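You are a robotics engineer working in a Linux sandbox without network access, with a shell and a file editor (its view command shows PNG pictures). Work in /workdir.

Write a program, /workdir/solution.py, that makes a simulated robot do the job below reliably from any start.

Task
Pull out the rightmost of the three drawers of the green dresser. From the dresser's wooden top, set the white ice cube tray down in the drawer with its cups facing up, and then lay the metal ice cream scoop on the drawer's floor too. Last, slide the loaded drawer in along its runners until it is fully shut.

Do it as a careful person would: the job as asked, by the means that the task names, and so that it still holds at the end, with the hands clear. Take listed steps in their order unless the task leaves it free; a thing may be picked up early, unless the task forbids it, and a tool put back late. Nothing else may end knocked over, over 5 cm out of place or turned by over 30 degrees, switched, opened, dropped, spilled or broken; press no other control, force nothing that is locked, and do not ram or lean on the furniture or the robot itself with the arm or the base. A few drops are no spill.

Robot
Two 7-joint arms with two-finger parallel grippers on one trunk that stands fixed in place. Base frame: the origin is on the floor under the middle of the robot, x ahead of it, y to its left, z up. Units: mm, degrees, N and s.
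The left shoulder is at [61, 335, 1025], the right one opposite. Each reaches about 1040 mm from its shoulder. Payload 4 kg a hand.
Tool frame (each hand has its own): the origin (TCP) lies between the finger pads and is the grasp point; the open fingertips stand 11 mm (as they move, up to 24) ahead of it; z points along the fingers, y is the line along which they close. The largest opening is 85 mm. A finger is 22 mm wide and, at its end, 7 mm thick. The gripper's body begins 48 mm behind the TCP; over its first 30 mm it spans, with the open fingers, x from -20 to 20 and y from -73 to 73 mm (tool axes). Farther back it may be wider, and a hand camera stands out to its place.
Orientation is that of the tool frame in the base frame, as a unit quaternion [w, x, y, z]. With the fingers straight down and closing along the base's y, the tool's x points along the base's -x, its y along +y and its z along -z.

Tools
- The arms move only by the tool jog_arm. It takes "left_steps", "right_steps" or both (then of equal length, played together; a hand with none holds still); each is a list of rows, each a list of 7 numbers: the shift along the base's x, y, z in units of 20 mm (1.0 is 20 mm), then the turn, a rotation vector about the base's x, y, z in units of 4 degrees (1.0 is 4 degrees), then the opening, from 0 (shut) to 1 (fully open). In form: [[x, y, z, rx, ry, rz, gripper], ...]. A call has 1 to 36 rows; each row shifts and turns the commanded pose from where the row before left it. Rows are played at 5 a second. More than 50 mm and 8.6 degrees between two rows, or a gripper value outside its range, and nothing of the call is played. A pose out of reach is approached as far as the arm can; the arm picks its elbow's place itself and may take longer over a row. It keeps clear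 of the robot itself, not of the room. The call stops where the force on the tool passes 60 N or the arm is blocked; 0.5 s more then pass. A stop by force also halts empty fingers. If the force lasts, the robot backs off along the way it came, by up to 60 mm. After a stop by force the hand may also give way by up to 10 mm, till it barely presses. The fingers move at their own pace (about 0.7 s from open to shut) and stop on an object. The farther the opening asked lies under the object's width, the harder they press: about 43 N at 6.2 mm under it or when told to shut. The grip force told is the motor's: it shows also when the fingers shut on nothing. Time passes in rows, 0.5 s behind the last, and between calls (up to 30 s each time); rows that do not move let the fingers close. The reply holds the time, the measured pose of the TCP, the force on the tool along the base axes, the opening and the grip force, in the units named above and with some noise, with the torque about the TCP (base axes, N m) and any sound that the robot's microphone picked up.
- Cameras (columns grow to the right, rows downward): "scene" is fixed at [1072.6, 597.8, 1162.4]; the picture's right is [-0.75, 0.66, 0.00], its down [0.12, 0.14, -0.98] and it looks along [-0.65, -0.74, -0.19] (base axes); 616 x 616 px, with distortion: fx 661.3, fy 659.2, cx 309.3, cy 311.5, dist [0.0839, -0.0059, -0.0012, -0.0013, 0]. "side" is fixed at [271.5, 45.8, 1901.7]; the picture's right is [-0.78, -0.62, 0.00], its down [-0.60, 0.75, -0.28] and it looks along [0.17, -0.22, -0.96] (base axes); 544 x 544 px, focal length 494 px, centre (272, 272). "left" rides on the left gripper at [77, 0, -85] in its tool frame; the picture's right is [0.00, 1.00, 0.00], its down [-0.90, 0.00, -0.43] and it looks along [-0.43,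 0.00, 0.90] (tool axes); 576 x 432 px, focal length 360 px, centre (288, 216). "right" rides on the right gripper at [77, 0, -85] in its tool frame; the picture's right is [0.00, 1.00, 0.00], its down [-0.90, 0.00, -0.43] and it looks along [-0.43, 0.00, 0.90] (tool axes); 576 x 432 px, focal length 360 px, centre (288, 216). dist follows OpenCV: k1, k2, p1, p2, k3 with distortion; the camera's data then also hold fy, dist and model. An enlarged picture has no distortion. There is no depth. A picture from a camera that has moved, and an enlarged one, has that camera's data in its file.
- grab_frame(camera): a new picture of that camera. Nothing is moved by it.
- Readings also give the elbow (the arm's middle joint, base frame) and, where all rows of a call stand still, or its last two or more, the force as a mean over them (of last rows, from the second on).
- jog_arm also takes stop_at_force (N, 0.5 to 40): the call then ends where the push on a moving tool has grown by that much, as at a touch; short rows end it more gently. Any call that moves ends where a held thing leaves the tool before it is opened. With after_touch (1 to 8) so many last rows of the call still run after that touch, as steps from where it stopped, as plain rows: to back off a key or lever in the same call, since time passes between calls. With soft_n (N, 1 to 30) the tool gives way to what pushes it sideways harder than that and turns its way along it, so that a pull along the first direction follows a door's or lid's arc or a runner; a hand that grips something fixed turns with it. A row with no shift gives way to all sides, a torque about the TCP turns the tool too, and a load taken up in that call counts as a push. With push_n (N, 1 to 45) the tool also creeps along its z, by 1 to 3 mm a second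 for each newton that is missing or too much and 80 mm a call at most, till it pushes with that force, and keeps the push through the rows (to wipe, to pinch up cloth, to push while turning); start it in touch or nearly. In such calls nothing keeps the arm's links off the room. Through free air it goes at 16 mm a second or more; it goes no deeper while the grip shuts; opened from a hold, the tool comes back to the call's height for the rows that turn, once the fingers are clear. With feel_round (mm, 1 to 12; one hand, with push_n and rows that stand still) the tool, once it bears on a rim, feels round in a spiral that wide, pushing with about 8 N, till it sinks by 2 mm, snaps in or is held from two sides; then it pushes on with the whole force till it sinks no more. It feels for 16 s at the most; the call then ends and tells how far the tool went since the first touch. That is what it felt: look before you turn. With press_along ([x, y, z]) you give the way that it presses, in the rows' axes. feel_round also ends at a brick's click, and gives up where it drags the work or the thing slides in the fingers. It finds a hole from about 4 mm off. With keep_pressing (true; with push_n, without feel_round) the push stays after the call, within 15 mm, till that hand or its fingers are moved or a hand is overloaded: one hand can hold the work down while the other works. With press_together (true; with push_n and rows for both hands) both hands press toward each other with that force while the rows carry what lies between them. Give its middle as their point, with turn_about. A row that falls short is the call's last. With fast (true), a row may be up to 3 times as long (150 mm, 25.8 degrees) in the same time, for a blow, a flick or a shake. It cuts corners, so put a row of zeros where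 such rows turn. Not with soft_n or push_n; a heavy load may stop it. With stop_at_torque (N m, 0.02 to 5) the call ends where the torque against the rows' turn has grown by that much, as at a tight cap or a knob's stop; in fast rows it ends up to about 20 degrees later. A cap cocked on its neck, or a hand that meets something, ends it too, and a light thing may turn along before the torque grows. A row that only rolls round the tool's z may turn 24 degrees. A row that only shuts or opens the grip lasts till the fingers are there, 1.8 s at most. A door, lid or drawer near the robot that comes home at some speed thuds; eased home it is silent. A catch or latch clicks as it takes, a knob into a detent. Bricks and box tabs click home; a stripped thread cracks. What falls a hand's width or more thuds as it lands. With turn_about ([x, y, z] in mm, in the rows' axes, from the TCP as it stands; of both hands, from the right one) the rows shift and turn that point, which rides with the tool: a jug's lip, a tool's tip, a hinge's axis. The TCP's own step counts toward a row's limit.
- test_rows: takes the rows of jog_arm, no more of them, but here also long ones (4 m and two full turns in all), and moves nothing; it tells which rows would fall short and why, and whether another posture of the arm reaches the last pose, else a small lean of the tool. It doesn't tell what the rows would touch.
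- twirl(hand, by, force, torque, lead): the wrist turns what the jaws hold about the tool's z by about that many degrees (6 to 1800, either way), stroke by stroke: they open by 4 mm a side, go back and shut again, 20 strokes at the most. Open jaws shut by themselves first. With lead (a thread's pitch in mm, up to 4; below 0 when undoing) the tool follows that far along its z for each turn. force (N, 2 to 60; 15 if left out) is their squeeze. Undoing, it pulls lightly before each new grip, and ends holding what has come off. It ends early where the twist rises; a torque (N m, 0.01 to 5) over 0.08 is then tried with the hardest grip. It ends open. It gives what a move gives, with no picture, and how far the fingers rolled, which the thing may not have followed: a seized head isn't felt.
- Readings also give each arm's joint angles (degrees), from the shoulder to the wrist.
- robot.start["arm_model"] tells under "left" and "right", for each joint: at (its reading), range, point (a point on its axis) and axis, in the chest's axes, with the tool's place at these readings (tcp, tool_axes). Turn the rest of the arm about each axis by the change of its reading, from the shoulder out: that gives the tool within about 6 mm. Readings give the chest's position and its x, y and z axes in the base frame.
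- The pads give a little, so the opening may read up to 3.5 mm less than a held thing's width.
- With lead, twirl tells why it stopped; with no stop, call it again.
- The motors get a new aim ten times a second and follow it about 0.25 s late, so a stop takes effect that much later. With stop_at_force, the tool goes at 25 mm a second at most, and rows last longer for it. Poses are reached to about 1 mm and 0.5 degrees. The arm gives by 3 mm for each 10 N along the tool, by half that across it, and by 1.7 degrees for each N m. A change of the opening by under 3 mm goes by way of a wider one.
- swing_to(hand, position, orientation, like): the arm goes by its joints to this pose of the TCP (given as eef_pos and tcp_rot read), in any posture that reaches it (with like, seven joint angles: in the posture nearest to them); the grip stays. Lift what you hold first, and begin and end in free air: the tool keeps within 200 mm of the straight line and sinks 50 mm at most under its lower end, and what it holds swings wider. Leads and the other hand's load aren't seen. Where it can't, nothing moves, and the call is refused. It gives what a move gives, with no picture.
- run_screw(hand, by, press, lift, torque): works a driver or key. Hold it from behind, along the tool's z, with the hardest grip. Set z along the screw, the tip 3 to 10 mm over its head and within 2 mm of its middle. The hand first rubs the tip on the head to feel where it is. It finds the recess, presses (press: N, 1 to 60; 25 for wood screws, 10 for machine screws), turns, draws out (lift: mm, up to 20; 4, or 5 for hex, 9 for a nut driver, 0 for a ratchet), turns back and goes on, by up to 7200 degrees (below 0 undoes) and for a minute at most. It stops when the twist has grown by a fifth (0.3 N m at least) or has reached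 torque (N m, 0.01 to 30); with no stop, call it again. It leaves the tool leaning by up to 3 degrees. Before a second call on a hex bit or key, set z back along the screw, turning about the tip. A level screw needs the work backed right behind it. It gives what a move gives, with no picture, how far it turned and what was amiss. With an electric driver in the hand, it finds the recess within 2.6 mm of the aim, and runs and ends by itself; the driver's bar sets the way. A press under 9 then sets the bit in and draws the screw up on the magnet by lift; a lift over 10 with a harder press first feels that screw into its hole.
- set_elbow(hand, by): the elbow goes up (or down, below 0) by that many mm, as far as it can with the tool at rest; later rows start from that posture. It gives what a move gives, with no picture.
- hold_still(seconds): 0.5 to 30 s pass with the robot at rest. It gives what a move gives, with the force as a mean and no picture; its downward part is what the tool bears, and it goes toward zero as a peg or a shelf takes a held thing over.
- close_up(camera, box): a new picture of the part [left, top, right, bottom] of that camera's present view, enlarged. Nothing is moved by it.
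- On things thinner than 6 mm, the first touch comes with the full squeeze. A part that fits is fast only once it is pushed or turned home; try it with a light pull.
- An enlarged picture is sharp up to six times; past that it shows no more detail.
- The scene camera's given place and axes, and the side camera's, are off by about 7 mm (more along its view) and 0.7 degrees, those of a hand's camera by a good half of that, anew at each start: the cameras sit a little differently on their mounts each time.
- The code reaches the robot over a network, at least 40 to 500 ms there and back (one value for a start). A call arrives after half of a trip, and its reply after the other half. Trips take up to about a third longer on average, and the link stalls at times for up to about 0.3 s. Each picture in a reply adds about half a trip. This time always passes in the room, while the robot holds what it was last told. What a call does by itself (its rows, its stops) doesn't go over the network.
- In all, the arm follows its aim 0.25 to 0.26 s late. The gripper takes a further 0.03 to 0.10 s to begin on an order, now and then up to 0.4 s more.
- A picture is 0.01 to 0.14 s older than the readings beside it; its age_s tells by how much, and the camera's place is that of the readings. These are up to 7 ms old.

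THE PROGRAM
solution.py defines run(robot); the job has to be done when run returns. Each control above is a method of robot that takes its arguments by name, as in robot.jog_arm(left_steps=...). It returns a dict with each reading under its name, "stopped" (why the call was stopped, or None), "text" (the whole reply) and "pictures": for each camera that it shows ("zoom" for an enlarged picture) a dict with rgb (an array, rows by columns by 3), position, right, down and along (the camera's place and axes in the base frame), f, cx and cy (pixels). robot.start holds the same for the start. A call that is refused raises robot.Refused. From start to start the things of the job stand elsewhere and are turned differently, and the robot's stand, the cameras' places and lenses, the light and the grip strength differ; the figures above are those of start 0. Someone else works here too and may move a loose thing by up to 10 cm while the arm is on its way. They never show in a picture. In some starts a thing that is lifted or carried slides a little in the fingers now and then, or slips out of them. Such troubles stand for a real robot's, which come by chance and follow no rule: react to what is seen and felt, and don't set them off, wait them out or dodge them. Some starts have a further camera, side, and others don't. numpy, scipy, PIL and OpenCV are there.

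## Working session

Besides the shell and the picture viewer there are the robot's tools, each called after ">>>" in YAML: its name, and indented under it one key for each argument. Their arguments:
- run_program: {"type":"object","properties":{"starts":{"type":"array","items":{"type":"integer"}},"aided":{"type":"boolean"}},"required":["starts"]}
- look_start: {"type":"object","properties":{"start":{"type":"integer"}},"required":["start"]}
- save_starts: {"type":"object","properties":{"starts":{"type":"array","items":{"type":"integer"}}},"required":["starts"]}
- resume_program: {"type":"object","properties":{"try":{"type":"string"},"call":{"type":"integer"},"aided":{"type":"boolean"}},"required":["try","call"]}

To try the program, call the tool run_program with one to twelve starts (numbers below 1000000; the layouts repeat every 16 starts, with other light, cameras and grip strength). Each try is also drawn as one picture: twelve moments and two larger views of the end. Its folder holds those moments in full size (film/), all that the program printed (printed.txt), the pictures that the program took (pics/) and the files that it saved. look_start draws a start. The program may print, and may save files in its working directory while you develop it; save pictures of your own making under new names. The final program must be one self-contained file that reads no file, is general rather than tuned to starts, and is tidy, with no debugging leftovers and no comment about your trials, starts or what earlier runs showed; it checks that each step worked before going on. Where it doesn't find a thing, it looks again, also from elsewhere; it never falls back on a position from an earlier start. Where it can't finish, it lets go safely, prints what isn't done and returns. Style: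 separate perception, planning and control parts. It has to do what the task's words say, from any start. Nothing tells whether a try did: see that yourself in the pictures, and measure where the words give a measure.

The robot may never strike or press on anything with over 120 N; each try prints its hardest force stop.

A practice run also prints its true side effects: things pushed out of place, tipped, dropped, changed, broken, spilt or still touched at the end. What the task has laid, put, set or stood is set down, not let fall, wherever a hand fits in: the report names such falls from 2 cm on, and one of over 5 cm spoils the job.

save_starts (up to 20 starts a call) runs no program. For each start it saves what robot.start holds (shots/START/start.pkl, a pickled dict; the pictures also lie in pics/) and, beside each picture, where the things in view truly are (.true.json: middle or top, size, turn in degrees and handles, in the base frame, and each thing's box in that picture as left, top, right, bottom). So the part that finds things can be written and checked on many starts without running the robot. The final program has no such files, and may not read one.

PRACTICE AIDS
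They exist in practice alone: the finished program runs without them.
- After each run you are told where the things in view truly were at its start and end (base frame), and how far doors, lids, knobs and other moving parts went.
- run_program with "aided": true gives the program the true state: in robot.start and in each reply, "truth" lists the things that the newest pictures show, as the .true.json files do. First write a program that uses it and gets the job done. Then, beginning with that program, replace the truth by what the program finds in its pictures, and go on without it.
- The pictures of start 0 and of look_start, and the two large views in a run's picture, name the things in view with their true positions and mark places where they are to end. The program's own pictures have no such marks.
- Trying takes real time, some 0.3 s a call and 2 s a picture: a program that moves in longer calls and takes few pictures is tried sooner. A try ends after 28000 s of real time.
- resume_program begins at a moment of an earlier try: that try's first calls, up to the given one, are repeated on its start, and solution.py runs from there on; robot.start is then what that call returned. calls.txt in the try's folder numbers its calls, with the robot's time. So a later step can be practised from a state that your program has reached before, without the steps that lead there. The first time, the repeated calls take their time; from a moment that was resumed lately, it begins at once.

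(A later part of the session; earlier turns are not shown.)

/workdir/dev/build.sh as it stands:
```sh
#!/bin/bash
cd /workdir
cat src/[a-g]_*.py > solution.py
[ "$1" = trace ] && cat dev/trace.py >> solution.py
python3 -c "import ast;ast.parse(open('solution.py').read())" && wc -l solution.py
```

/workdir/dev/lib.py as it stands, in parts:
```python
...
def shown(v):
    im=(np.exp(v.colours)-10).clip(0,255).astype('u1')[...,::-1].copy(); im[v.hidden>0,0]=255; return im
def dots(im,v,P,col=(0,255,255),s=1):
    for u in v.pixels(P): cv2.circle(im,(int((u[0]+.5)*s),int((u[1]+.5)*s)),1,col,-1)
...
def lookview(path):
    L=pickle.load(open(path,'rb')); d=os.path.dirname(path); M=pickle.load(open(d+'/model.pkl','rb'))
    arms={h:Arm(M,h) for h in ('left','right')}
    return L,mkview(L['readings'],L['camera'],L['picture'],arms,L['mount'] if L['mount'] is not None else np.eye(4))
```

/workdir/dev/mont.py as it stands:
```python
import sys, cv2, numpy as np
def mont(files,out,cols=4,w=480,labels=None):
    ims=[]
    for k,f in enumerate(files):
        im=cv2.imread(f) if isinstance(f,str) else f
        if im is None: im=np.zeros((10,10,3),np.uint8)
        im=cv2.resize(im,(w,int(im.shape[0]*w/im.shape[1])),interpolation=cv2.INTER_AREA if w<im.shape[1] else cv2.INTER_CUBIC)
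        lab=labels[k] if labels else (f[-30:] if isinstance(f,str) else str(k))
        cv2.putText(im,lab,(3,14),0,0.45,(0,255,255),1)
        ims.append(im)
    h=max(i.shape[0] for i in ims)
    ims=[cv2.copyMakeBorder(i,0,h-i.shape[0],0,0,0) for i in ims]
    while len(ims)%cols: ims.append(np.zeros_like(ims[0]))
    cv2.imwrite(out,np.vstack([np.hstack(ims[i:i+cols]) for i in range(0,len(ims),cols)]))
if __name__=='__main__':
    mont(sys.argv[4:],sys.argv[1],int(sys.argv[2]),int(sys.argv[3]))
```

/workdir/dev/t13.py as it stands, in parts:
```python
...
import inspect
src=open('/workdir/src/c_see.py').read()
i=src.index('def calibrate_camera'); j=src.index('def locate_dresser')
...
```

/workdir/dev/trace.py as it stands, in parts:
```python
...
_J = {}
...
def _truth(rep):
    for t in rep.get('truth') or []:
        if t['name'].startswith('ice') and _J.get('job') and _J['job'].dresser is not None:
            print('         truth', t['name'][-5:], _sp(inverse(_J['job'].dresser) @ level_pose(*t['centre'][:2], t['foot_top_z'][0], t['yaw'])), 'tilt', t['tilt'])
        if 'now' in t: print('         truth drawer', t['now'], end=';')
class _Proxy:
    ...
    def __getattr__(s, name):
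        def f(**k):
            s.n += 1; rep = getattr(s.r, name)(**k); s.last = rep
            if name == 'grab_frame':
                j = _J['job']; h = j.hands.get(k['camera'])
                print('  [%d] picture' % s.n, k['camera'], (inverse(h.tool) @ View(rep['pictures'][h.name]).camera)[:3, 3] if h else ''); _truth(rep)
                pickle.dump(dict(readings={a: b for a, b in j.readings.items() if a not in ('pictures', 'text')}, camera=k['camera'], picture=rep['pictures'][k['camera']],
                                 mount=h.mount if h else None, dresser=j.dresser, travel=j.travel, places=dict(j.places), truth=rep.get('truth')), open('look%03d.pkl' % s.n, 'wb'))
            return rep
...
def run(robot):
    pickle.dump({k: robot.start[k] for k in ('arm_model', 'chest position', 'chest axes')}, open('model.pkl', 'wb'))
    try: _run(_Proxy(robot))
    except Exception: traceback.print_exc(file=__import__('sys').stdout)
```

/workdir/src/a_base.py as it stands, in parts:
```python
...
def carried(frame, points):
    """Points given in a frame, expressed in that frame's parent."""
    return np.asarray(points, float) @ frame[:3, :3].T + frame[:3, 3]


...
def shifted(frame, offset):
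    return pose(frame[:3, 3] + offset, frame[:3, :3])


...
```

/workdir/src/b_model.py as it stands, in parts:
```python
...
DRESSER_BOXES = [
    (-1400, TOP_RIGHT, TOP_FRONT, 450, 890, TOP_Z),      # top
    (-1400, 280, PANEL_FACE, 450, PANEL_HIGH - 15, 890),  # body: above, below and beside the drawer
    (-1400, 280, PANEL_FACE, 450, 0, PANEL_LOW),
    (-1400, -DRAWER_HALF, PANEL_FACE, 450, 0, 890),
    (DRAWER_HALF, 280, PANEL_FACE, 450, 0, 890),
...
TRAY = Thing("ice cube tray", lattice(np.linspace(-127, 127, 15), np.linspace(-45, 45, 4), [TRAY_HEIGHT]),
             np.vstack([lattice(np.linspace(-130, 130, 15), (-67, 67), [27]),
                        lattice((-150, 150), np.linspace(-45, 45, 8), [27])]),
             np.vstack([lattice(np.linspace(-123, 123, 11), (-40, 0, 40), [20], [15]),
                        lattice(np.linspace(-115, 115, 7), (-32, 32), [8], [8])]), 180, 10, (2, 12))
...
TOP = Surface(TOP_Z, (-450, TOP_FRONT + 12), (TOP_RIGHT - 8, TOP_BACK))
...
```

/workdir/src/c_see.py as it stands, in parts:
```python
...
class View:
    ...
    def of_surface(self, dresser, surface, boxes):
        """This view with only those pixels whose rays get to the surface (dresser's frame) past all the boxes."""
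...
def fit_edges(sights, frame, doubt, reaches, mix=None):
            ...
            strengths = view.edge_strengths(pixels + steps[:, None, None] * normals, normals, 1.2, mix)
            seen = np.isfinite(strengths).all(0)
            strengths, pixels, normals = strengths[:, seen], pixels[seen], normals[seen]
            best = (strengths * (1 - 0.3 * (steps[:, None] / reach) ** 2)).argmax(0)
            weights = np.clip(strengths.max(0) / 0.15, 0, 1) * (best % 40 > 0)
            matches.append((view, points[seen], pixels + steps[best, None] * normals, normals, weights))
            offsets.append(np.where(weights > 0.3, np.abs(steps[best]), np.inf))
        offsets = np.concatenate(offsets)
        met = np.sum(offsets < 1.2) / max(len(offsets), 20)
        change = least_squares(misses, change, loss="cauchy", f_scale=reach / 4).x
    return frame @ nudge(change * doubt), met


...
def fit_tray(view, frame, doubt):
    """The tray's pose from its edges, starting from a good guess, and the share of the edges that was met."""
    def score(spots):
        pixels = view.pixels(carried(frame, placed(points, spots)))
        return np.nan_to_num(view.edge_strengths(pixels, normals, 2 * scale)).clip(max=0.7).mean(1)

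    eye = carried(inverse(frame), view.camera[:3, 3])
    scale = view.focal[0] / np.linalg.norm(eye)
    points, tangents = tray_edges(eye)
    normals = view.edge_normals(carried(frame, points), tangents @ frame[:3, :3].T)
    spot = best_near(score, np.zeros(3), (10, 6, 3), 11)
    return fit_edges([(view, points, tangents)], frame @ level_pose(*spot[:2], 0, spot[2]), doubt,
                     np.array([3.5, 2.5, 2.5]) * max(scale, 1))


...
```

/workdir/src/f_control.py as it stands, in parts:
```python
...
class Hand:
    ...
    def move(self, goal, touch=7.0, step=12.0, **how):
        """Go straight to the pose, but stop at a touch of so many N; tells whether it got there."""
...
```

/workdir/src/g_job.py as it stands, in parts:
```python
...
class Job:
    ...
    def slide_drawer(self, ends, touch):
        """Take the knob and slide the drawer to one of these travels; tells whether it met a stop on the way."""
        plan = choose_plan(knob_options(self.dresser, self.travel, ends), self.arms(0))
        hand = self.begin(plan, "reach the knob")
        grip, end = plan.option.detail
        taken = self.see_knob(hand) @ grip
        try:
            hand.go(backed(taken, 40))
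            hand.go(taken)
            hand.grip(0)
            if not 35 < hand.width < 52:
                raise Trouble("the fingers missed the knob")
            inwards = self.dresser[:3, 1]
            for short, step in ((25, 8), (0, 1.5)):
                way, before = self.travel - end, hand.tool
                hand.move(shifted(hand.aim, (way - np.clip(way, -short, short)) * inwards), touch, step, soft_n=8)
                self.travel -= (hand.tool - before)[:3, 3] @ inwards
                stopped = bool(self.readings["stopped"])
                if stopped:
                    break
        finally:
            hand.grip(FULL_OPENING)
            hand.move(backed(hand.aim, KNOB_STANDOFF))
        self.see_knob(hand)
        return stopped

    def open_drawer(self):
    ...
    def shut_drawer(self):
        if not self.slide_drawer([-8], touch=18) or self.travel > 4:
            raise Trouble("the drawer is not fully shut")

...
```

View /tmp/k.png

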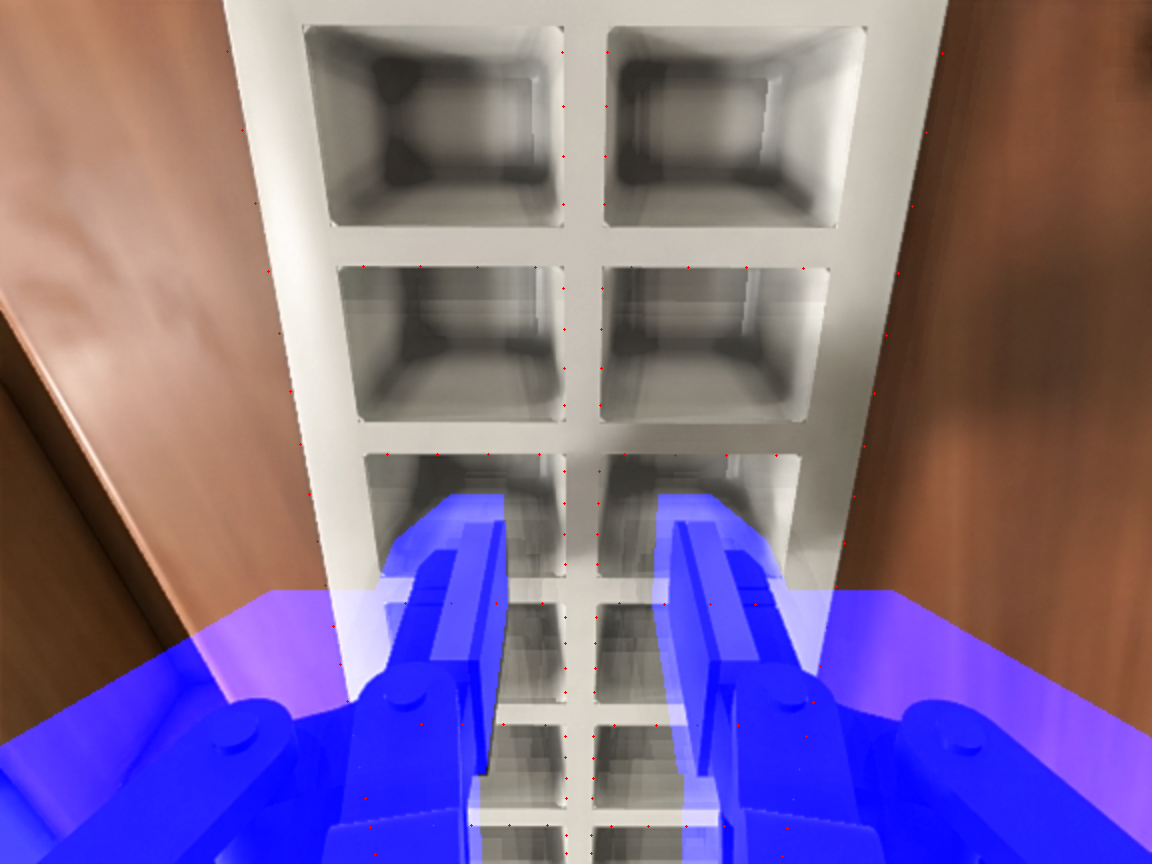

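```bash
cd /workdir; cat > dev/sub.py <<'E'
def sub(p,a,b):
    p='/workdir/'+p; s=open(p).read(); assert s.count(a)==1,(p,a,s.count(a)); open(p,'w').write(s.replace(a,b))
E
cd dev; python3 - <<'E'
from sub import sub
sub('src/c_see.py',"np.sum(offsets < 1.2)","np.sum(offsets < 0.42 * reach)")
sub('src/c_see.py',"np.array([3.5, 2.5, 2.5]) * max(scale, 1)","np.array([3.5, 3, 3]) * max(scale, 1)")
sub('src/g_job.py',"""            for short, step in ((25, 8), (0, 1.5)):
                way, before = self.travel - end, hand.tool
                hand.move(shifted(hand.aim, (way - np.clip(way, -short, short)) * inwards), touch, step, soft_n=8)
                self.travel -= (hand.tool - before)[:3, 3] @ inwards
                stopped = bool(self.readings["stopped"])
                if stopped:
                    break
""","""            for stop, step in ((max(end, 16), 8), (end, 1)):
                before = hand.tool
                hand.move(shifted(hand.aim, (self.travel - stop) * inwards), touch, step, soft_n=8)
                self.travel -= (hand.tool - before)[:3, 3] @ inwards
                if self.readings["stopped"]:
                    break
            resisted = abs(self.travel - end) > 7
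""")
sub('src/g_job.py',"        return stopped\n","        return resisted\n")
sub('src/g_job.py',"self.slide_drawer([-8], touch=18) or self.travel > 4","self.slide_drawer([-16], touch=18) or self.travel > 5")
sub('dev/trace.py',"_J = {}\n","""_J = {}
import builtins
def print(*a, **k):
    text = ' '.join(map(str, a))
    open('trace.txt', 'a').write(text + k.get('end', '\\n'))
    if not text.startswith(' '): builtins.print(text)
""")
sub('dev/trace.py',"""            if name == 'grab_frame':""","""            if name == 'swing_to':
                dq = np.array(rep[k['hand'] + '_joint angles']) - k['like']
                extra = [l[:200] for l in rep['text'].split('\\n') if l.strip() and not l.startswith(('left_', 'right_', 'time_s', 'chest', 'left joints', 'right joints'))]
                if np.abs(dq).max() > 6 or extra: print('      [%d] swing like' % s.n, np.array(k['like']), 'dq', dq, extra)
            if name == 'grab_frame':""")
sub('dev/trace.py',"            s.n += 1; rep = getattr(s.r, name)(**k); s.last = rep\n","""            s.n += 1
            try: rep = getattr(s.r, name)(**k); s.last = rep
            except s.Refused:
                print('      [%d] REFUSED' % s.n, name, np.array(k.get('like', [])), 'from', np.array(_J['job'].readings[k.get('hand', 'left') + '_joint angles'])); raise
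""")
sub('dev/trace.py',"traceback.print_exc(file=__import__('sys').stdout)","print('CRASH', traceback.format_exc())")
sub('dev/trace.py',"print('         truth drawer', t['now'], end=';')","pass")
E
./build.sh trace
```

```text
1366 solution.py
```

>>> run_program:
  starts: [4,7,8,9,10,11,12,13,14,15]
  aided: true

```text
start 4: the program ran to its end; ended at 553 s after 196 calls; force stops 0; side effects: none; picture: runs/013_start4/film.png
truly, at the start (base frame, mm): right dresser drawer middle [582.0, -214.0, 736.0], slid to 0.0 (shut 0.0, open 280.0); ice cube tray middle [533.0, -333.0, 936.0], turned -134.0 degrees; ice cream scoop middle [742.0, -150.0, 933.0], turned 85.0 degrees; honey jar middle [633.0, -421.0, 1307.0], turned -135.0 degrees; lid middle [633.0, -421.0, 1351.0], turned -135.0 degrees
truly, at the end (base frame, mm): right dresser drawer middle [582.0, -214.0, 736.0], slid to -0.0 (shut 0.0, open 280.0); ice cube tray middle [546.0, -253.0, 704.0], turned -135.0 degrees; ice cream scoop middle [680.0, -135.0, 701.0], turned -45.0 degrees; honey jar middle [633.0, -421.0, 1307.0], turned -135.0 degrees; lid middle [633.0, -421.0, 1351.0], turned -135.0 degrees
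truly, parts that move: right dresser drawer slides from 0 (shut) to 280 (open) mm: 0 at the start, 0 to 225.4 on the way, -0 at the end; right dresser door turns from 0 (shut) to 100 (open) degrees: 0 at the start, 0 to 0 on the way, 0 at the end
Trouble: the right arm did not swing as planned
Trouble: the ice cream scoop slipped out of the fingers
Trouble: the ice cream scoop slipped out of the fingers
Trouble: the ice cream scoop slipped out of the fingers
Trouble: the ice cream scoop slipped out of the fingers
The job is done.

start 7: the program ran to its end; ended at 228 s after 87 calls; force stops 0; side effects: none; picture: runs/013_start7/film.png
truly, at the start (base frame, mm): right dresser drawer middle [617.0, -250.0, 736.0], slid to 0.0 (shut 0.0, open 280.0); ice cube tray middle [543.0, -352.0, 936.0], turned 62.0 degrees; ice cream scoop middle [774.0, -142.0, 933.0], turned 96.0 degrees; honey jar middle [668.0, -456.0, 1307.0], turned -135.0 degrees; lid middle [668.0, -456.0, 1351.0], turned -135.0 degrees
truly, at the end (base frame, mm): right dresser drawer middle [429.0, -61.0, 736.0], slid to 267.2 (shut 0.0, open 280.0); ice cube tray middle [420.0, -129.0, 704.0], turned 45.0 degrees; right dresser drawer top [473.0, -105.0, 688.0], turned -135.0 degrees; ice cream scoop middle [774.0, -142.0, 933.0], turned 96.0 degrees
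truly, parts that move: right dresser drawer slides from 0 (shut) to 280 (open) mm: 0 at the start, 0 to 267.2 on the way, 267.2 at the end; right dresser door turns from 0 (shut) to 100 (open) degrees: 0 at the start, 0 to 0 on the way, 0 at the end
Trouble: the ice cube tray is not where it was
Trouble: the ice cube tray slipped out of the fingers
Trouble: the right arm refused a move: it found no way there; nothing moved
Trouble: the right arm refused a move: it found no way there; nothing moved
Trouble: the right arm refused a move: it found no way there; nothing moved
Trouble: the right arm refused a move: it found no way there; nothing moved
Trouble: the right arm refused a move: it found no way there; nothing moved
Trouble: the right arm refused a move: it found no way there; nothing moved
Trouble: the right arm refused a move: it found no way there; nothing moved
Trouble: the right arm refused a move: it found no way there; nothing moved
Trouble: the right arm refused a move: it found no way there; nothing moved
Trouble: the right arm refused a move: it found no way there; nothing moved
Not done: lay the ice cream scoop in the drawer; shut the drawer

start 8: the program ran to its end; ended at 352 s after 126 calls; force stops 0; side effects: none; picture: runs/013_start8/film.png
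truly, at the start (base frame, mm): right dresser drawer middle [653.0, -214.0, 736.0], slid to 0.0 (shut 0.0, open 280.0); ice cube tray middle [689.0, -358.0, 936.0], turned 176.0 degrees; ice cream scoop middle [766.0, -3.0, 933.0], turned 127.0 degrees; honey jar middle [704.0, -421.0, 1307.0], turned -135.0 degrees; lid middle [704.0, -421.0, 1351.0], turned -135.0 degrees
truly, at the end (base frame, mm): right dresser drawer middle [653.0, -214.0, 736.0], slid to 0.0 (shut 0.0, open 280.0); ice cube tray middle [625.0, -264.0, 704.0], turned -135.0 degrees; ice cream scoop middle [743.0, -128.0, 701.0], turned 134.0 degrees
truly, parts that move: right dresser drawer slides from 0 (shut) to 280 (open) mm: 0 at the start, 0 to 268.4 on the way, 0 at the end; right dresser door turns from 0 (shut) to 100 (open) degrees: 0 at the start, 0 to 0 on the way, 0 at the end; middle dresser drawer slides from 0 (shut) to 280 (open) mm: 0 at the start, 0 to 0 on the way, 0 at the end
The job is done.

start 9: the program ran to its end; ended at 396 s after 138 calls; force stops 0; side effects: none; picture: runs/013_start9/film.png
truly, at the start (base frame, mm): right dresser drawer middle [653.0, -285.0, 736.0], slid to 0.0 (shut 0.0, open 280.0); ice cube tray middle [708.0, -415.0, 936.0], turned -116.0 degrees; ice cream scoop middle [841.0, -39.0, 933.0], turned -161.0 degrees
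truly, at the end (base frame, mm): right dresser drawer middle [653.0, -285.0, 736.0], slid to 0.0 (shut 0.0, open 280.0); ice cube tray middle [625.0, -337.0, 704.0], turned -135.0 degrees; ice cream scoop middle [757.0, -212.0, 701.0], turned -45.0 degrees
truly, parts that move: right dresser drawer slides from 0 (shut) to 280 (open) mm: 0 at the start, 0 to 268.1 on the way, 0 at the end; right dresser door turns from 0 (shut) to 100 (open) degrees: 0 at the start, 0 to 0 on the way, 0 at the end; sugar jar lid turns from 0 (shut) to 115 (open) degrees: -0 at the start, -0 to -0 on the way, -0 at the end; middle dresser drawer slides from 0 (shut) to 280 (open) mm: 0 at the start, 0 to 0 on the way, 0 at the end
Trouble: the ice cream scoop is not where it was
The job is done.

start 10: the program ran to its end; ended at 821 s after 335 calls; force stops 0; side effects: none; picture: runs/013_start10/film.png
truly, at the start (base frame, mm): right dresser drawer middle [582.0, -214.0, 736.0], slid to 0.0 (shut 0.0, open 280.0); ice cube tray middle [558.0, -361.0, 936.0], turned -177.0 degrees; ice cream scoop middle [735.0, -112.0, 933.0], turned 101.0 degrees; honey jar middle [633.0, -421.0, 1307.0], turned -135.0 degrees; lid middle [633.0, -421.0, 1351.0], turned -135.0 degrees
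truly, at the end (base frame, mm): right dresser drawer middle [424.0, -57.0, 736.0], slid to 223.0 (shut 0.0, open 280.0); ice cube tray middle [466.0, -19.0, 704.0], turned -135.0 degrees; right dresser drawer top [469.0, -101.0, 688.0], turned -135.0 degrees; ice cream scoop middle [513.0, -183.0, 933.0], turned 45.0 degrees; honey jar middle [633.0, -421.0, 1307.0], turned -135.0 degrees; lid middle [633.0, -421.0, 1351.0], turned -135.0 degrees
truly, parts that move: right dresser drawer slides from 0 (shut) to 280 (open) mm: 0 at the start, 0 to 223 on the way, 223 at the end; right dresser door turns from 0 (shut) to 100 (open) degrees: 0 at the start, 0 to 0 on the way, 0 at the end; middle dresser drawer slides from 0 (shut) to 280 (open) mm: 0 at the start, 0 to 0 on the way, 0 at the end
Trouble: the ice cream scoop cannot be carried into the drawer from where it lies
Trouble: the ice cream scoop slipped out of the fingers
Trouble: the ice cream scoop cannot be carried into the drawer from where it lies
Trouble: the ice cream scoop cannot be carried into the drawer from where it lies
Trouble: the ice cream scoop cannot be carried into the drawer from where it lies
Trouble: the ice cream scoop slipped out of the fingers
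Trouble: the ice cream scoop cannot be carried into the drawer from where it lies
Trouble: the ice cream scoop cannot be carried into the drawer from where it lies
Not done: lay the ice cream scoop in the drawer; shut the drawer

start 11: the program ran to its end; ended at 377 s after 129 calls; force stops 0; side effects: none; picture: runs/013_start11/film.png
truly, at the start (base frame, mm): right dresser drawer middle [688.0, -179.0, 736.0], slid to 0.0 (shut 0.0, open 280.0); ice cube tray middle [759.0, -263.0, 936.0], turned -36.0 degrees; ice cream scoop middle [889.0, -80.0, 933.0], turned -32.0 degrees; honey jar middle [739.0, -385.0, 1307.0], turned -135.0 degrees; lid middle [739.0, -385.0, 1351.0], turned -135.0 degrees
truly, at the end (base frame, mm): right dresser drawer middle [688.0, -179.0, 736.0], slid to 0.0 (shut 0.0, open 280.0); ice cube tray middle [659.0, -229.0, 704.0], turned 45.0 degrees; ice cream scoop middle [813.0, -130.0, 701.0], turned -45.0 degrees
truly, parts that move: right dresser drawer slides from 0 (shut) to 280 (open) mm: 0 at the start, 0 to 267.5 on the way, 0 at the end; right dresser door turns from 0 (shut) to 100 (open) degrees: 0 at the start, 0 to 0 on the way, 0 at the end; sugar jar lid turns from 0 (shut) to 115 (open) degrees: -0 at the start, -0 to -0 on the way, -0 at the end; middle dresser drawer slides from 0 (shut) to 280 (open) mm: 0 at the start, 0 to 0 on the way, 0 at the end
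The job is done.

start 12: the program ran to its end; ended at 232 s after 102 calls; force stops 0; side effects: none; picture: runs/013_start12/film.png
truly, at the start (base frame, mm): right dresser drawer middle [617.0, -250.0, 736.0], slid to 0.0 (shut 0.0, open 280.0); ice cube tray middle [745.0, -377.0, 936.0], turned 40.0 degrees; ice cream scoop middle [708.0, -47.0, 933.0], turned 100.0 degrees; honey jar middle [668.0, -456.0, 1307.0], turned -135.0 degrees; lid middle [668.0, -456.0, 1351.0], turned -135.0 degrees
truly, at the end (base frame, mm): right dresser drawer middle [428.0, -60.0, 736.0], slid to 267.5 (shut 0.0, open 280.0); ice cube tray middle [745.0, -377.0, 936.0], turned 40.0 degrees; right dresser drawer top [473.0, -105.0, 688.0], turned -135.0 degrees; ice cream scoop middle [708.0, -47.0, 933.0], turned 100.0 degrees; honey jar middle [668.0, -456.0, 1307.0], turned -135.0 degrees; lid middle [668.0, -456.0, 1351.0], turned -135.0 degrees
truly, parts that move: right dresser drawer slides from 0 (shut) to 280 (open) mm: 0 at the start, 0 to 267.5 on the way, 267.5 at the end; right dresser door turns from 0 (shut) to 100 (open) degrees: 0 at the start, 0 to 0 on the way, 0 at the end; sugar jar lid turns from 0 (shut) to 115 (open) degrees: -0 at the start, -0 to -0 on the way, -0 at the end
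Trouble: the ice cube tray is not where it was
Trouble: the ice cube tray is not where it was
Trouble: the ice cube tray is not where it was
Trouble: the ice cube tray is not where it was
Trouble: the ice cube tray is not where it was
Trouble: the ice cube tray is not where it was
Trouble: the ice cube tray is not where it was
Trouble: the ice cube tray is not where it was
Not done: set the ice cube tray down in the drawer; lay the ice cream scoop in the drawer; shut the drawer

start 13: the program ran to its end; ended at 371 s after 130 calls; force stops 0; side effects: none; picture: runs/013_start13/film.png
truly, at the start (base frame, mm): right dresser drawer middle [653.0, -214.0, 736.0], slid to 0.0 (shut 0.0, open 280.0); ice cube tray middle [674.0, -325.0, 936.0], turned 122.0 degrees; ice cream scoop middle [863.0, 93.0, 933.0], turned 151.0 degrees; honey jar middle [704.0, -421.0, 1307.0], turned -135.0 degrees; lid middle [704.0, -421.0, 1351.0], turned -135.0 degrees
truly, at the end (base frame, mm): right dresser drawer middle [653.0, -214.0, 736.0], slid to 0.0 (shut 0.0, open 280.0); ice cube tray middle [624.0, -262.0, 704.0], turned 45.0 degrees; ice cream scoop middle [739.0, -125.0, 701.0], turned 135.0 degrees
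truly, parts that move: right dresser drawer slides from 0 (shut) to 280 (open) mm: 0 at the start, 0 to 266.2 on the way, 0 at the end; right dresser door turns from 0 (shut) to 100 (open) degrees: 0 at the start, 0 to 0 on the way, 0 at the end; sugar jar lid turns from 0 (shut) to 115 (open) degrees: -0 at the start, -0 to -0 on the way, -0 at the end; middle dresser drawer slides from 0 (shut) to 280 (open) mm: 0 at the start, 0 to 0 on the way, 0 at the end
Trouble: the ice cube tray was held up on its way
Trouble: the ice cream scoop is not where it was
The job is done.

start 14: the program ran to its end; ended at 551 s after 193 calls; force stops 0; side effects: none; picture: runs/013_start14/film.png
truly, at the start (base frame, mm): right dresser drawer middle [688.0, -250.0, 736.0], slid to 0.0 (shut 0.0, open 280.0); ice cube tray middle [663.0, -341.0, 936.0], turned -116.0 degrees; ice cream scoop middle [816.0, -198.0, 933.0], turned 144.0 degrees; honey jar middle [739.0, -456.0, 1307.0], turned -135.0 degrees
truly, at the end (base frame, mm): right dresser drawer middle [688.0, -250.0, 736.0], slid to 0.0 (shut 0.0, open 280.0); ice cube tray middle [691.0, -329.0, 704.0], turned -135.0 degrees; ice cream scoop middle [777.0, -173.0, 701.0], turned -44.0 degrees
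truly, parts that move: right dresser drawer slides from 0 (shut) to 280 (open) mm: 0 at the start, 0 to 268.6 on the way, 0 at the end; right dresser door turns from 0 (shut) to 100 (open) degrees: 0 at the start, 0 to 0 on the way, 0 at the end; sugar jar lid turns from 0 (shut) to 115 (open) degrees: -0 at the start, -0 to -0 on the way, -0 at the end; middle dresser drawer slides from 0 (shut) to 280 (open) mm: 0 at the start, 0 to 0 on the way, 0 at the end
Trouble: the ice cube tray slipped out of the fingers
Trouble: the ice cube tray did not get down to the wood
Trouble: the ice cream scoop is not where it was
Trouble: the ice cream scoop did not get down to the wood
The job is done.

start 15: the program ran to its end; ended at 221 s after 57 calls; force stops 0; side effects: none; picture: runs/013_start15/film.png
truly, at the start (base frame, mm): right dresser drawer middle [688.0, -179.0, 736.0], slid to 0.0 (shut 0.0, open 280.0); ice cube tray middle [720.0, -348.0, 936.0], turned 56.0 degrees; ice cream scoop middle [678.0, -117.0, 933.0], turned -177.0 degrees; honey jar middle [739.0, -385.0, 1307.0], turned -135.0 degrees; lid middle [739.0, -385.0, 1351.0], turned -135.0 degrees
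truly, at the end (base frame, mm): right dresser drawer middle [499.0, 10.0, 736.0], slid to 267.6 (shut 0.0, open 280.0); ice cube tray middle [500.0, -71.0, 704.0], turned 45.0 degrees; right dresser drawer top [543.0, -34.0, 688.0], turned -135.0 degrees; ice cream scoop middle [678.0, -117.0, 933.0], turned -177.0 degrees
truly, parts that move: right dresser drawer slides from 0 (shut) to 280 (open) mm: 0 at the start, 0 to 267.6 on the way, 267.6 at the end; right dresser door turns from 0 (shut) to 100 (open) degrees: 0 at the start, 0 to 0 on the way, 0 at the end
Trouble: no safe way to move the ice cream scoop
Trouble: no safe way to move the ice cream scoop
Trouble: no safe way to move the ice cream scoop
Trouble: no safe way to move the ice cream scoop
Trouble: no safe way to move the ice cream scoop
Trouble: no safe way to move the ice cream scoop
Trouble: no safe way to move the ice cream scoop
Trouble: no safe way to move the ice cream scoop
Not done: lay the ice cream scoop in the drawer; shut the drawer
```

```bash
cd /workdir; grep -H -E "swing like|REFUSED" runs/013_*/trace.txt | sed 's/runs.013_start//; s/.trace.txt: *//' | cut -c1-260 | awk '!seen[substr($0,1,1) substr($0,index($0,"]"),40)]++'; grep -H heard runs/013_*/trace.txt | cut -c1-140
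```

```text
10[50] swing like [-89.1  -5.3 -77.9  80.1 -31.8  82.9 104.4] dq [ 8.4  2.2  4.7  0.1  3.1 -1.9 -2.8] []
10[51] swing like [-118.6   -4.4 -119.9   82.3  -24.6   75.3   65.3] dq [ 5.6 -0.9  6.6 -0.  -1.1  0.3  0.7] []
10[52] swing like [-148.    -3.6 -161.9   84.6  -17.4   67.8   26.3] dq [11.6 -0.7 13.1 -0.5 -1.9  0.6  1.3] []
10[333] swing like [-145.6  -17.9 -133.5   76.9  -21.4   94.6   51.4] dq [ 3.6 -1.5  6.3 -0.3 -2.1  1.2  1.9] []
10[334] swing like [-167.4    5.1 -170.    75.6   -2.    94.9   37. ] dq [11.3  0.   9.4 -0.2  1.3 -0.2 -1.4] []
11[2] swing like [110.6  -3.4 119.6  84.    6.5 101.5 145. ] dq [-7.2 -0.5 -8.3  0.2  0.4 -0.1 -1.3] []
11[3] swing like [101.3  10.5 155.2  86.3  -4.5 103.3 143.3] dq [-6.7  0.8 -4.6  0.  -1.1  0.5  1.8] []
11[115] swing like [  3.1  -1.6  11.6  48.1  -9.7 101.3 -72. ] dq [ 7.2 -0.1  6.6 -0.1  0.5  0.2 -0.3] []
11[129] swing like [  78.8   14.5  141.4   86.6   -9.3  104.6 -148.8] dq [-7.   1.9 -3.   0.  -2.1  0.8  3.7] []
12[2] swing like [112.3  -4.5 119.9  85.9   7.5  99.6 143.2] dq [-6.5 -1.1 -8.2  0.   0.9  0.2 -1.5] []
14[5] swing like [110.   -7.8 114.1  87.6  10.3 100.9 139.9] dq [-5.1 -2.  -8.1  0.1  1.8  0.4 -3. ] []
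15[3] swing like [101.3  10.5 155.3  86.3  -4.5 103.3 143.3] dq [-7.8  1.3 -5.2  0.3 -1.5  0.1  2.5] []
4[3] swing like [101.4  10.5 155.3  86.3  -4.5 103.3 143.3] dq [-7.3  1.  -4.9  0.1 -1.3  0.2  2.1] []
4[69] swing like [  72.6   58.6  108.2   65.4   36.4  110.8 -110.2] dq [-183.5 -115.5 -184.7   -3.4    1.1    1.5   -1.7] []
7[2] swing like [105.7  -5.7 111.7  81.9   8.5 106.5 143.6] dq [-5.1 -1.8 -8.1  0.1  1.6  0.3 -2.7] []
7[19] swing like [ 5.2  0.8 -1.8 77.4  5.4 78.5  1.8] dq [-6.1 -0.  -5.7 -0.1 -0.3 -0.1  0.7] []
7[71] REFUSED swing_to [ 83.1  82.1 166.9  80.6 -16.9  90.8 -40.6] from [ 86.4  54.5 107.9  85.1 -48.6  98.9 -33.2]
8[2] swing like [116.1  -5.1 121.3  82.    8.3 102.8 142.1] dq [-6.9 -1.  -8.6  0.1  0.9  0.2 -1.8] []
8[3] swing like [101.3  10.5 155.3  86.3  -4.5 103.2 143.3] dq [-8.1  1.  -5.2  0.1 -1.6  0.5  2.8] []
8[21] swing like [ 68.9   8.6  82.9  65.2 -29.3 109.7 112. ] dq [-3.  -1.6 -6.2 -0.1  2.1 -1.  -1.9] []
runs/013_start13/trace.txt:  [125] t358 l [  1.6  -1.1 759.8] F[-0.4 -1.3  2.2] w43.1 heard: thud | stopped in row 24 (left hand): the force
```

```bash
cd /workdir; for i in 10 15 14 13; do echo == $i; grep -E "PLAN|Trouble|left the tool" runs/013_start$i/trace.txt | cut -c1-170 | head -14; done; echo == 12; grep -v "scoop" runs/013_start12/trace.txt | grep -B16 -m1 Trouble | cut -c1-170
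```

```text
== 10
      PLAN right cost 81 DRAWER g20 tcp[-39.   0.] lean[15. -0.] closing y entry[-25.  -82.9 730.  180. ] goal[-55.  -70.9 688.  180. ] (cpu 2)
      PLAN right cost 71 stage g12 tcp[-21.   3.] lean[-12. -10.] closing y entry[ 20.  80. 962. 180.] goal[ 20.  80. 920. 180.] (cpu 3)
      PLAN right cost 46 stage g0 tcp[-25.   0.] lean[0. 0.] closing y entry[ 20.  80. 962. 180.] goal[ 20.  80. 920. 180.] (cpu 6)
Trouble: the ice cream scoop cannot be carried into the drawer from where it lies
      PLAN right cost 45 stage g0 tcp[-25.   0.] lean[0. 0.] closing y entry[ 20.  80. 962. 180.] goal[ 20.  80. 920. 180.] (cpu 4)
Trouble: the ice cream scoop slipped out of the fingers
      PLAN right cost 45 stage g0 tcp[-25.   0.] lean[0. 0.] closing y entry[ 20.  80. 962. 180.] goal[ 20.  80. 920. 180.] (cpu 5)
      PLAN right cost 45 stage g0 tcp[-25.   0.] lean[0. 0.] closing y entry[ 20.  80. 962. 180.] goal[ 20.  80. 920. 180.] (cpu 5)
Trouble: the ice cream scoop cannot be carried into the drawer from where it lies
      PLAN right cost 45 stage g0 tcp[-25.   0.] lean[0. 0.] closing y entry[ 20.  80. 962. 180.] goal[ 20.  80. 920. 180.] (cpu 5)
      PLAN right cost 45 stage g0 tcp[-25.   0.] lean[0. 0.] closing y entry[ 20.  80. 962. 180.] goal[ 20.  80. 920. 180.] (cpu 4)
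Trouble: the ice cream scoop cannot be carried into the drawer from where it lies
      PLAN right cost 45 stage g0 tcp[-25.   0.] lean[0. 0.] closing y entry[ 20.  80. 962. 180.] goal[ 20.  80. 920. 180.] (cpu 5)
      PLAN right cost 45 stage g0 tcp[-25.   0.] lean[0. 0.] closing y entry[ 20.  80. 962. 180.] goal[ 20.  80. 920. 180.] (cpu 5)
== 15
      PLAN right cost 88 DRAWER g23 tcp[-18. -26.] lean[ 0. 20.] closing x entry[ 25.  -73.6 730.    0. ] goal[ 55.  -61.6 688.    0. ] (cpu 2)
      PLAN none (cpu 4)
Trouble: no safe way to move the ice cream scoop
      PLAN none (cpu 4)
Trouble: no safe way to move the ice cream scoop
      PLAN none (cpu 5)
Trouble: no safe way to move the ice cream scoop
      PLAN none (cpu 6)
Trouble: no safe way to move the ice cream scoop
      PLAN none (cpu 5)
Trouble: no safe way to move the ice cream scoop
      PLAN none (cpu 5)
Trouble: no safe way to move the ice cream scoop
      PLAN none (cpu 4)
== 14
      PLAN right cost 69 DRAWER g17 tcp[-18. -24.] lean[ 0. 10.] closing x entry[ 25.  -78.7 730.    0. ] goal[ 55.  -72.7 688.    0. ] (cpu 6)
Trouble: the ice cube tray slipped out of the fingers
      PLAN right cost 62 DRAWER g13 tcp[-18. -22.] lean[0. 0.] closing x entry[ 25.  -72.7 730.    0. ] goal[ 55.  -60.7 688.    0. ] (cpu 4)
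Trouble: the ice cube tray did not get down to the wood
      PLAN right cost 54 DRAWER g13 tcp[-18. -22.] lean[0. 0.] closing x entry[ 25.  -72.7 730.    0. ] goal[ 55.  -60.7 688.    0. ] (cpu 4)
      PLAN right cost 77 stage g20 tcp[-16.   3.] lean[-25.  -9.] closing y entry[ 20.  80. 962.   0.] goal[ 20.  80. 920.   0.] (cpu 2)
Trouble: the ice cream scoop is not where it was
      PLAN right cost 87 stage g37 tcp[-10.   3.] lean[-40.  -8.] closing y entry[ 20.  80. 962.   0.] goal[ 20.  80. 920.   0.]
Trouble: the ice cream scoop did not get down to the wood
      PLAN right cost 88 stage g37 tcp[-10.   3.] lean[-40.  -8.] closing y entry[ 20.  80. 962.   0.] goal[ 20.  80. 920.   0.] (cpu 2)
      PLAN right cost 34 DRAWER g0 tcp[-25.   0.] lean[0. 0.] closing y entry[-116.  -102.7  730.   110. ] goal[-116.  -102.7  688.    90. ] (cpu 5)
== 13
      PLAN right cost 54 DRAWER g10 tcp[-37.   0.] lean[ 8. -0.] closing y entry[  25.  -102.6  730.     0. ] goal[  55.  -102.6  688.     0. ]
Trouble: the ice cube tray was held up on its way
      PLAN right cost 53 DRAWER g10 tcp[-37.   0.] lean[ 8. -0.] closing y entry[  25.  -102.6  730.     0. ] goal[  55.  -102.6  688.     0. ]
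      PLAN left cost 84 stage g27 tcp[-14.   0.] lean[-40.   0.] closing y entry[ 20.  80. 962. -45.] goal[ 20.  80. 920. -45.] (cpu 2)
Trouble: the ice cream scoop is not where it was
      PLAN left cost 82 stage g27 tcp[-14.   0.] lean[-40.   0.] closing y entry[  20.   80.  962. -135.] goal[  20.   80.  920. -135.]
      PLAN right cost 32 DRAWER g0 tcp[-25.   0.] lean[0. 0.] closing y entry[-124.  -102.6  730.  -110. ] goal[-124.  -108.6  688.   -90. ] (cpu 4)
== 12
  [23] t69 r [  11.5  205.7 1052.2] F[ 0.3  0.2 -0.2] w85.1  move ok off[0.7 0.2]
  [24] picture right [ 77.9  -0.8 -84.2]
         truth  tray [  1.6 330.6 920.  174.6] tilt 0
         settle  tray [  3.  331.4 920.  174.7] close 0.69 share 0.65
         settle  tray [  3.  331.4 920.  174.7] close 0.69 share 0.65
      spot  tray z920 -> [  3.  331.4 920.  174.7] exp [  1.5 330.4 920.  174.8]
  [25] t76 r [ 16.7 289.9 987.8] F[-0.5  0.2  0.7] w20.3  move ok off[0.8 0.1]
  [26] picture right [ 78.1  -0.8 -83.9]
         truth  tray [  1.6 330.6 920.  174.6] tilt 0
         settle  tray [  3.  331.8 920.  174.3] close 0.46 share 0.38
         settle  tray [  3.  331.7 920.  174.3] close 0.46 share 0.38
      spot  tray z920 -> None exp [  3.  331.4 920.  174.7]
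  [27] t78 r [ 16.8 289.7 988.1] F[-0.9 -0.9 -0.6] w20.3  grip 20
  [28] t80 r [  16.5  289.9 1024.8] F[-0.5  0.7  0.3] w20.3  move ok off[0.4 0.1]
  [29] t82 r [  15.4  277.1 1046.3] F[ 0.5 -0.4  0. ] w20.3  move ok off[0.4 0.1]
  [30] t83 r [  15.5  277.1 1046.3] F[0.1 1.1 0.5] w85.3  grip 85
Trouble: the ice cube tray is not where it was
```

```bash
cd /workdir; grep -B9 -A4 "held up" runs/013_start13/trace.txt | cut -c1-250; echo; grep -B7 -A8 "did not get down" runs/013_start14/trace.txt | grep -v "settle\|spot" | cut -c1-170; cd dev; python3 - <<'E'
from lib import *
out=[]
for run,n in (('013_start12',24),('013_start12',26)):
    L,v=lookview(f'/workdir/runs/{run}/look{n:03d}.pkl'); v=v.of_surface(L['dresser'],TOP,DRESSER_BOXES); im=shown(v)
    f=L['dresser']@L['places'][TRAY.name]; dots(im,v,carried(f,TRAY.inner),(0,255,0)); dots(im,v,carried(f,TRAY.outer),(0,0,255)); out.append(im)
cv2.imwrite('/tmp/k.png',np.hstack(out))
E
```

```text
  [25] t77 r [ 53.8 204.8 989.3] F[-0.4 -0.3  0. ] w30.0  move ok off[0.5 0.2]
  [26] t79 r [ 53.4 207.6 954.8] F[-0.6 -0.6  0.1] w30.0  move ok off[1.6 0.2]
  [27] t80 r [ 53.2 207.6 954.9] F[-0.1 -0.7  0.7] w4.6  grip 0
  [28] t83 r [ 52.9 207.2 995.2] F[-0.1 -0.5 -0.7] w4.6  move SHORT off[3.1 0.3]
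  [29] t86 r [ 55.  207.9 954.8] F[0.2 0.  1. ] w4.6 stopped in row 13 (right hand): the force on the tool changed by as much as was asked; the commanded pose now lies on the row's li move SHORT off[266.8   0.2]
  [30] t87 r [ 55.  207.9 954.9] F[ 0.1 -0.6 -0.8] w29.9  grip 30
  [31] t89 r [ 54.8 206.6 990.9] F[-0.3  1.5  0.8] w29.9  move ok off[1.4 0. ]
  [32] t92 r [  52.7  199.4 1050.9] F[0.  0.9 1.1] w29.9  move ok off[1.6 0. ]
  [33] t94 r [  52.6  199.4 1050.3] F[-0.9 -0.3  0.4] w84.9  grip 85
Trouble: the ice cube tray was held up on its way
  [34] picture right [ 75.7  -0.4 -83. ]
         truth  tray [  63.8  243.1  920.  -103. ] tilt 0
         truth scoop [-365.5   81.5  920.   -74. ] tilt 0
         settle  tray [ 63.1 244.2 920.   76.8] close 0.96 share 0.90

  [61] t185 r [ 57.1   5.3 995.7] F[-0.2  0.2 -1.4] w4.6  move ok off[1.8 0.3]
  [62] t192 r [ 76.8 162.7 993. ] F[-0.6 -0.1 -0.5] w4.6  move ok off[2.9 0.3]
  [63] t194 r [ 75.9 163.3 975. ] F[-0.4  1.3 -0.9] w4.6 stopped in row 7 (right hand): the force on the tool changed by as much as was asked; the commanded pose now lies
  [64] t194 r [ 75.9 163.2 974.9] F[ 0.1  0.1 -0.2] w20.1  grip 20
  [65] t196 r [  75.8  163.3 1011.3] F[-0.3 -0.4  0.1] w20.1  move ok off[0.3 0.2]
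  [66] t199 r [  75.4  161.9 1050.5] F[-0.1  1.  -0.5] w20.1  move ok off[1.7 0. ]
  [67] t200 r [  75.3  162.  1050. ] F[-0.1  0.  -0.3] w85.3  grip 85
Trouble: the ice cube tray did not get down to the wood
  [68] picture right [ 77.7   0.7 -83.5]
         truth  tray [ 85.1 190.6 920.   19.8] tilt 0
         truth scoop [-126.3  204.7  920.   -81.2] tilt 0
      PLAN right cost 54 DRAWER g13 tcp[-18. -22.] lean[0. 0.] closing x entry[ 25.  -72.7 730.    0. ] goal[ 55.  -60.7 688.    0. ] (cpu 4)
--
  [128] t364 r [-118.2  168.4  991.8] F[ 0.6 -0.7 -1.8] w24.3  move ok off[1.8 0.6]
  [129] t370 r [-176.8  285.2  991.9] F[-0.1  0.3  0.2] w24.3  move ok off[1.7 0.5]
  [130] t373 r [-175.8  285.9  958.5] F[ 0.4 -0.3  0.2] w24.3 stopped in row 11 (right hand): the force on the tool changed by as much as was asked; the commanded pose no
  [131] t374 r [-175.4  284.9  958.9] F[ 0.4  0.4 -0.7] w42.2  grip 42
  [132] t376 r [-177.2  283.1  992.5] F[ 0.3  0.2 -0.2] w42.2  move SHORT off[3.7 0. ]
  [133] t379 r [-159.8  252.2 1037.4] F[ 0.1 -0.2  0.1] w42.2  move SHORT off[3.1 0.1]
  [134] t380 r [-159.8  252.3 1037.8] F[ 0.1 -0.8  0.2] w85.5  grip 85
Trouble: the ice cream scoop did not get down to the wood
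  [135] picture right [ 75.2  -0.6 -84.1]
         truth  tray [ 54.5 -59.6 688.   -0.2] tilt 0
         truth scoop [-178.4  275.6  919.   -77.2] tilt 1
      PLAN right cost 88 stage g37 tcp[-10.   3.] lean[-40.  -8.] closing y entry[ 20.  80. 962.   0.] goal[ 20.  80. 920.   0.] (cpu 2)
  [136] t385 r [-149.6  181.9 1033.4] F[ 0.8  0.6 -0.7] w85.5  swing x1 dq 2.0
  [137] t386 r [-149.6  182.  1032.9] F[ 0.3 -0.1  0.4] w85.5  move ok off[0.5 0.3]
```

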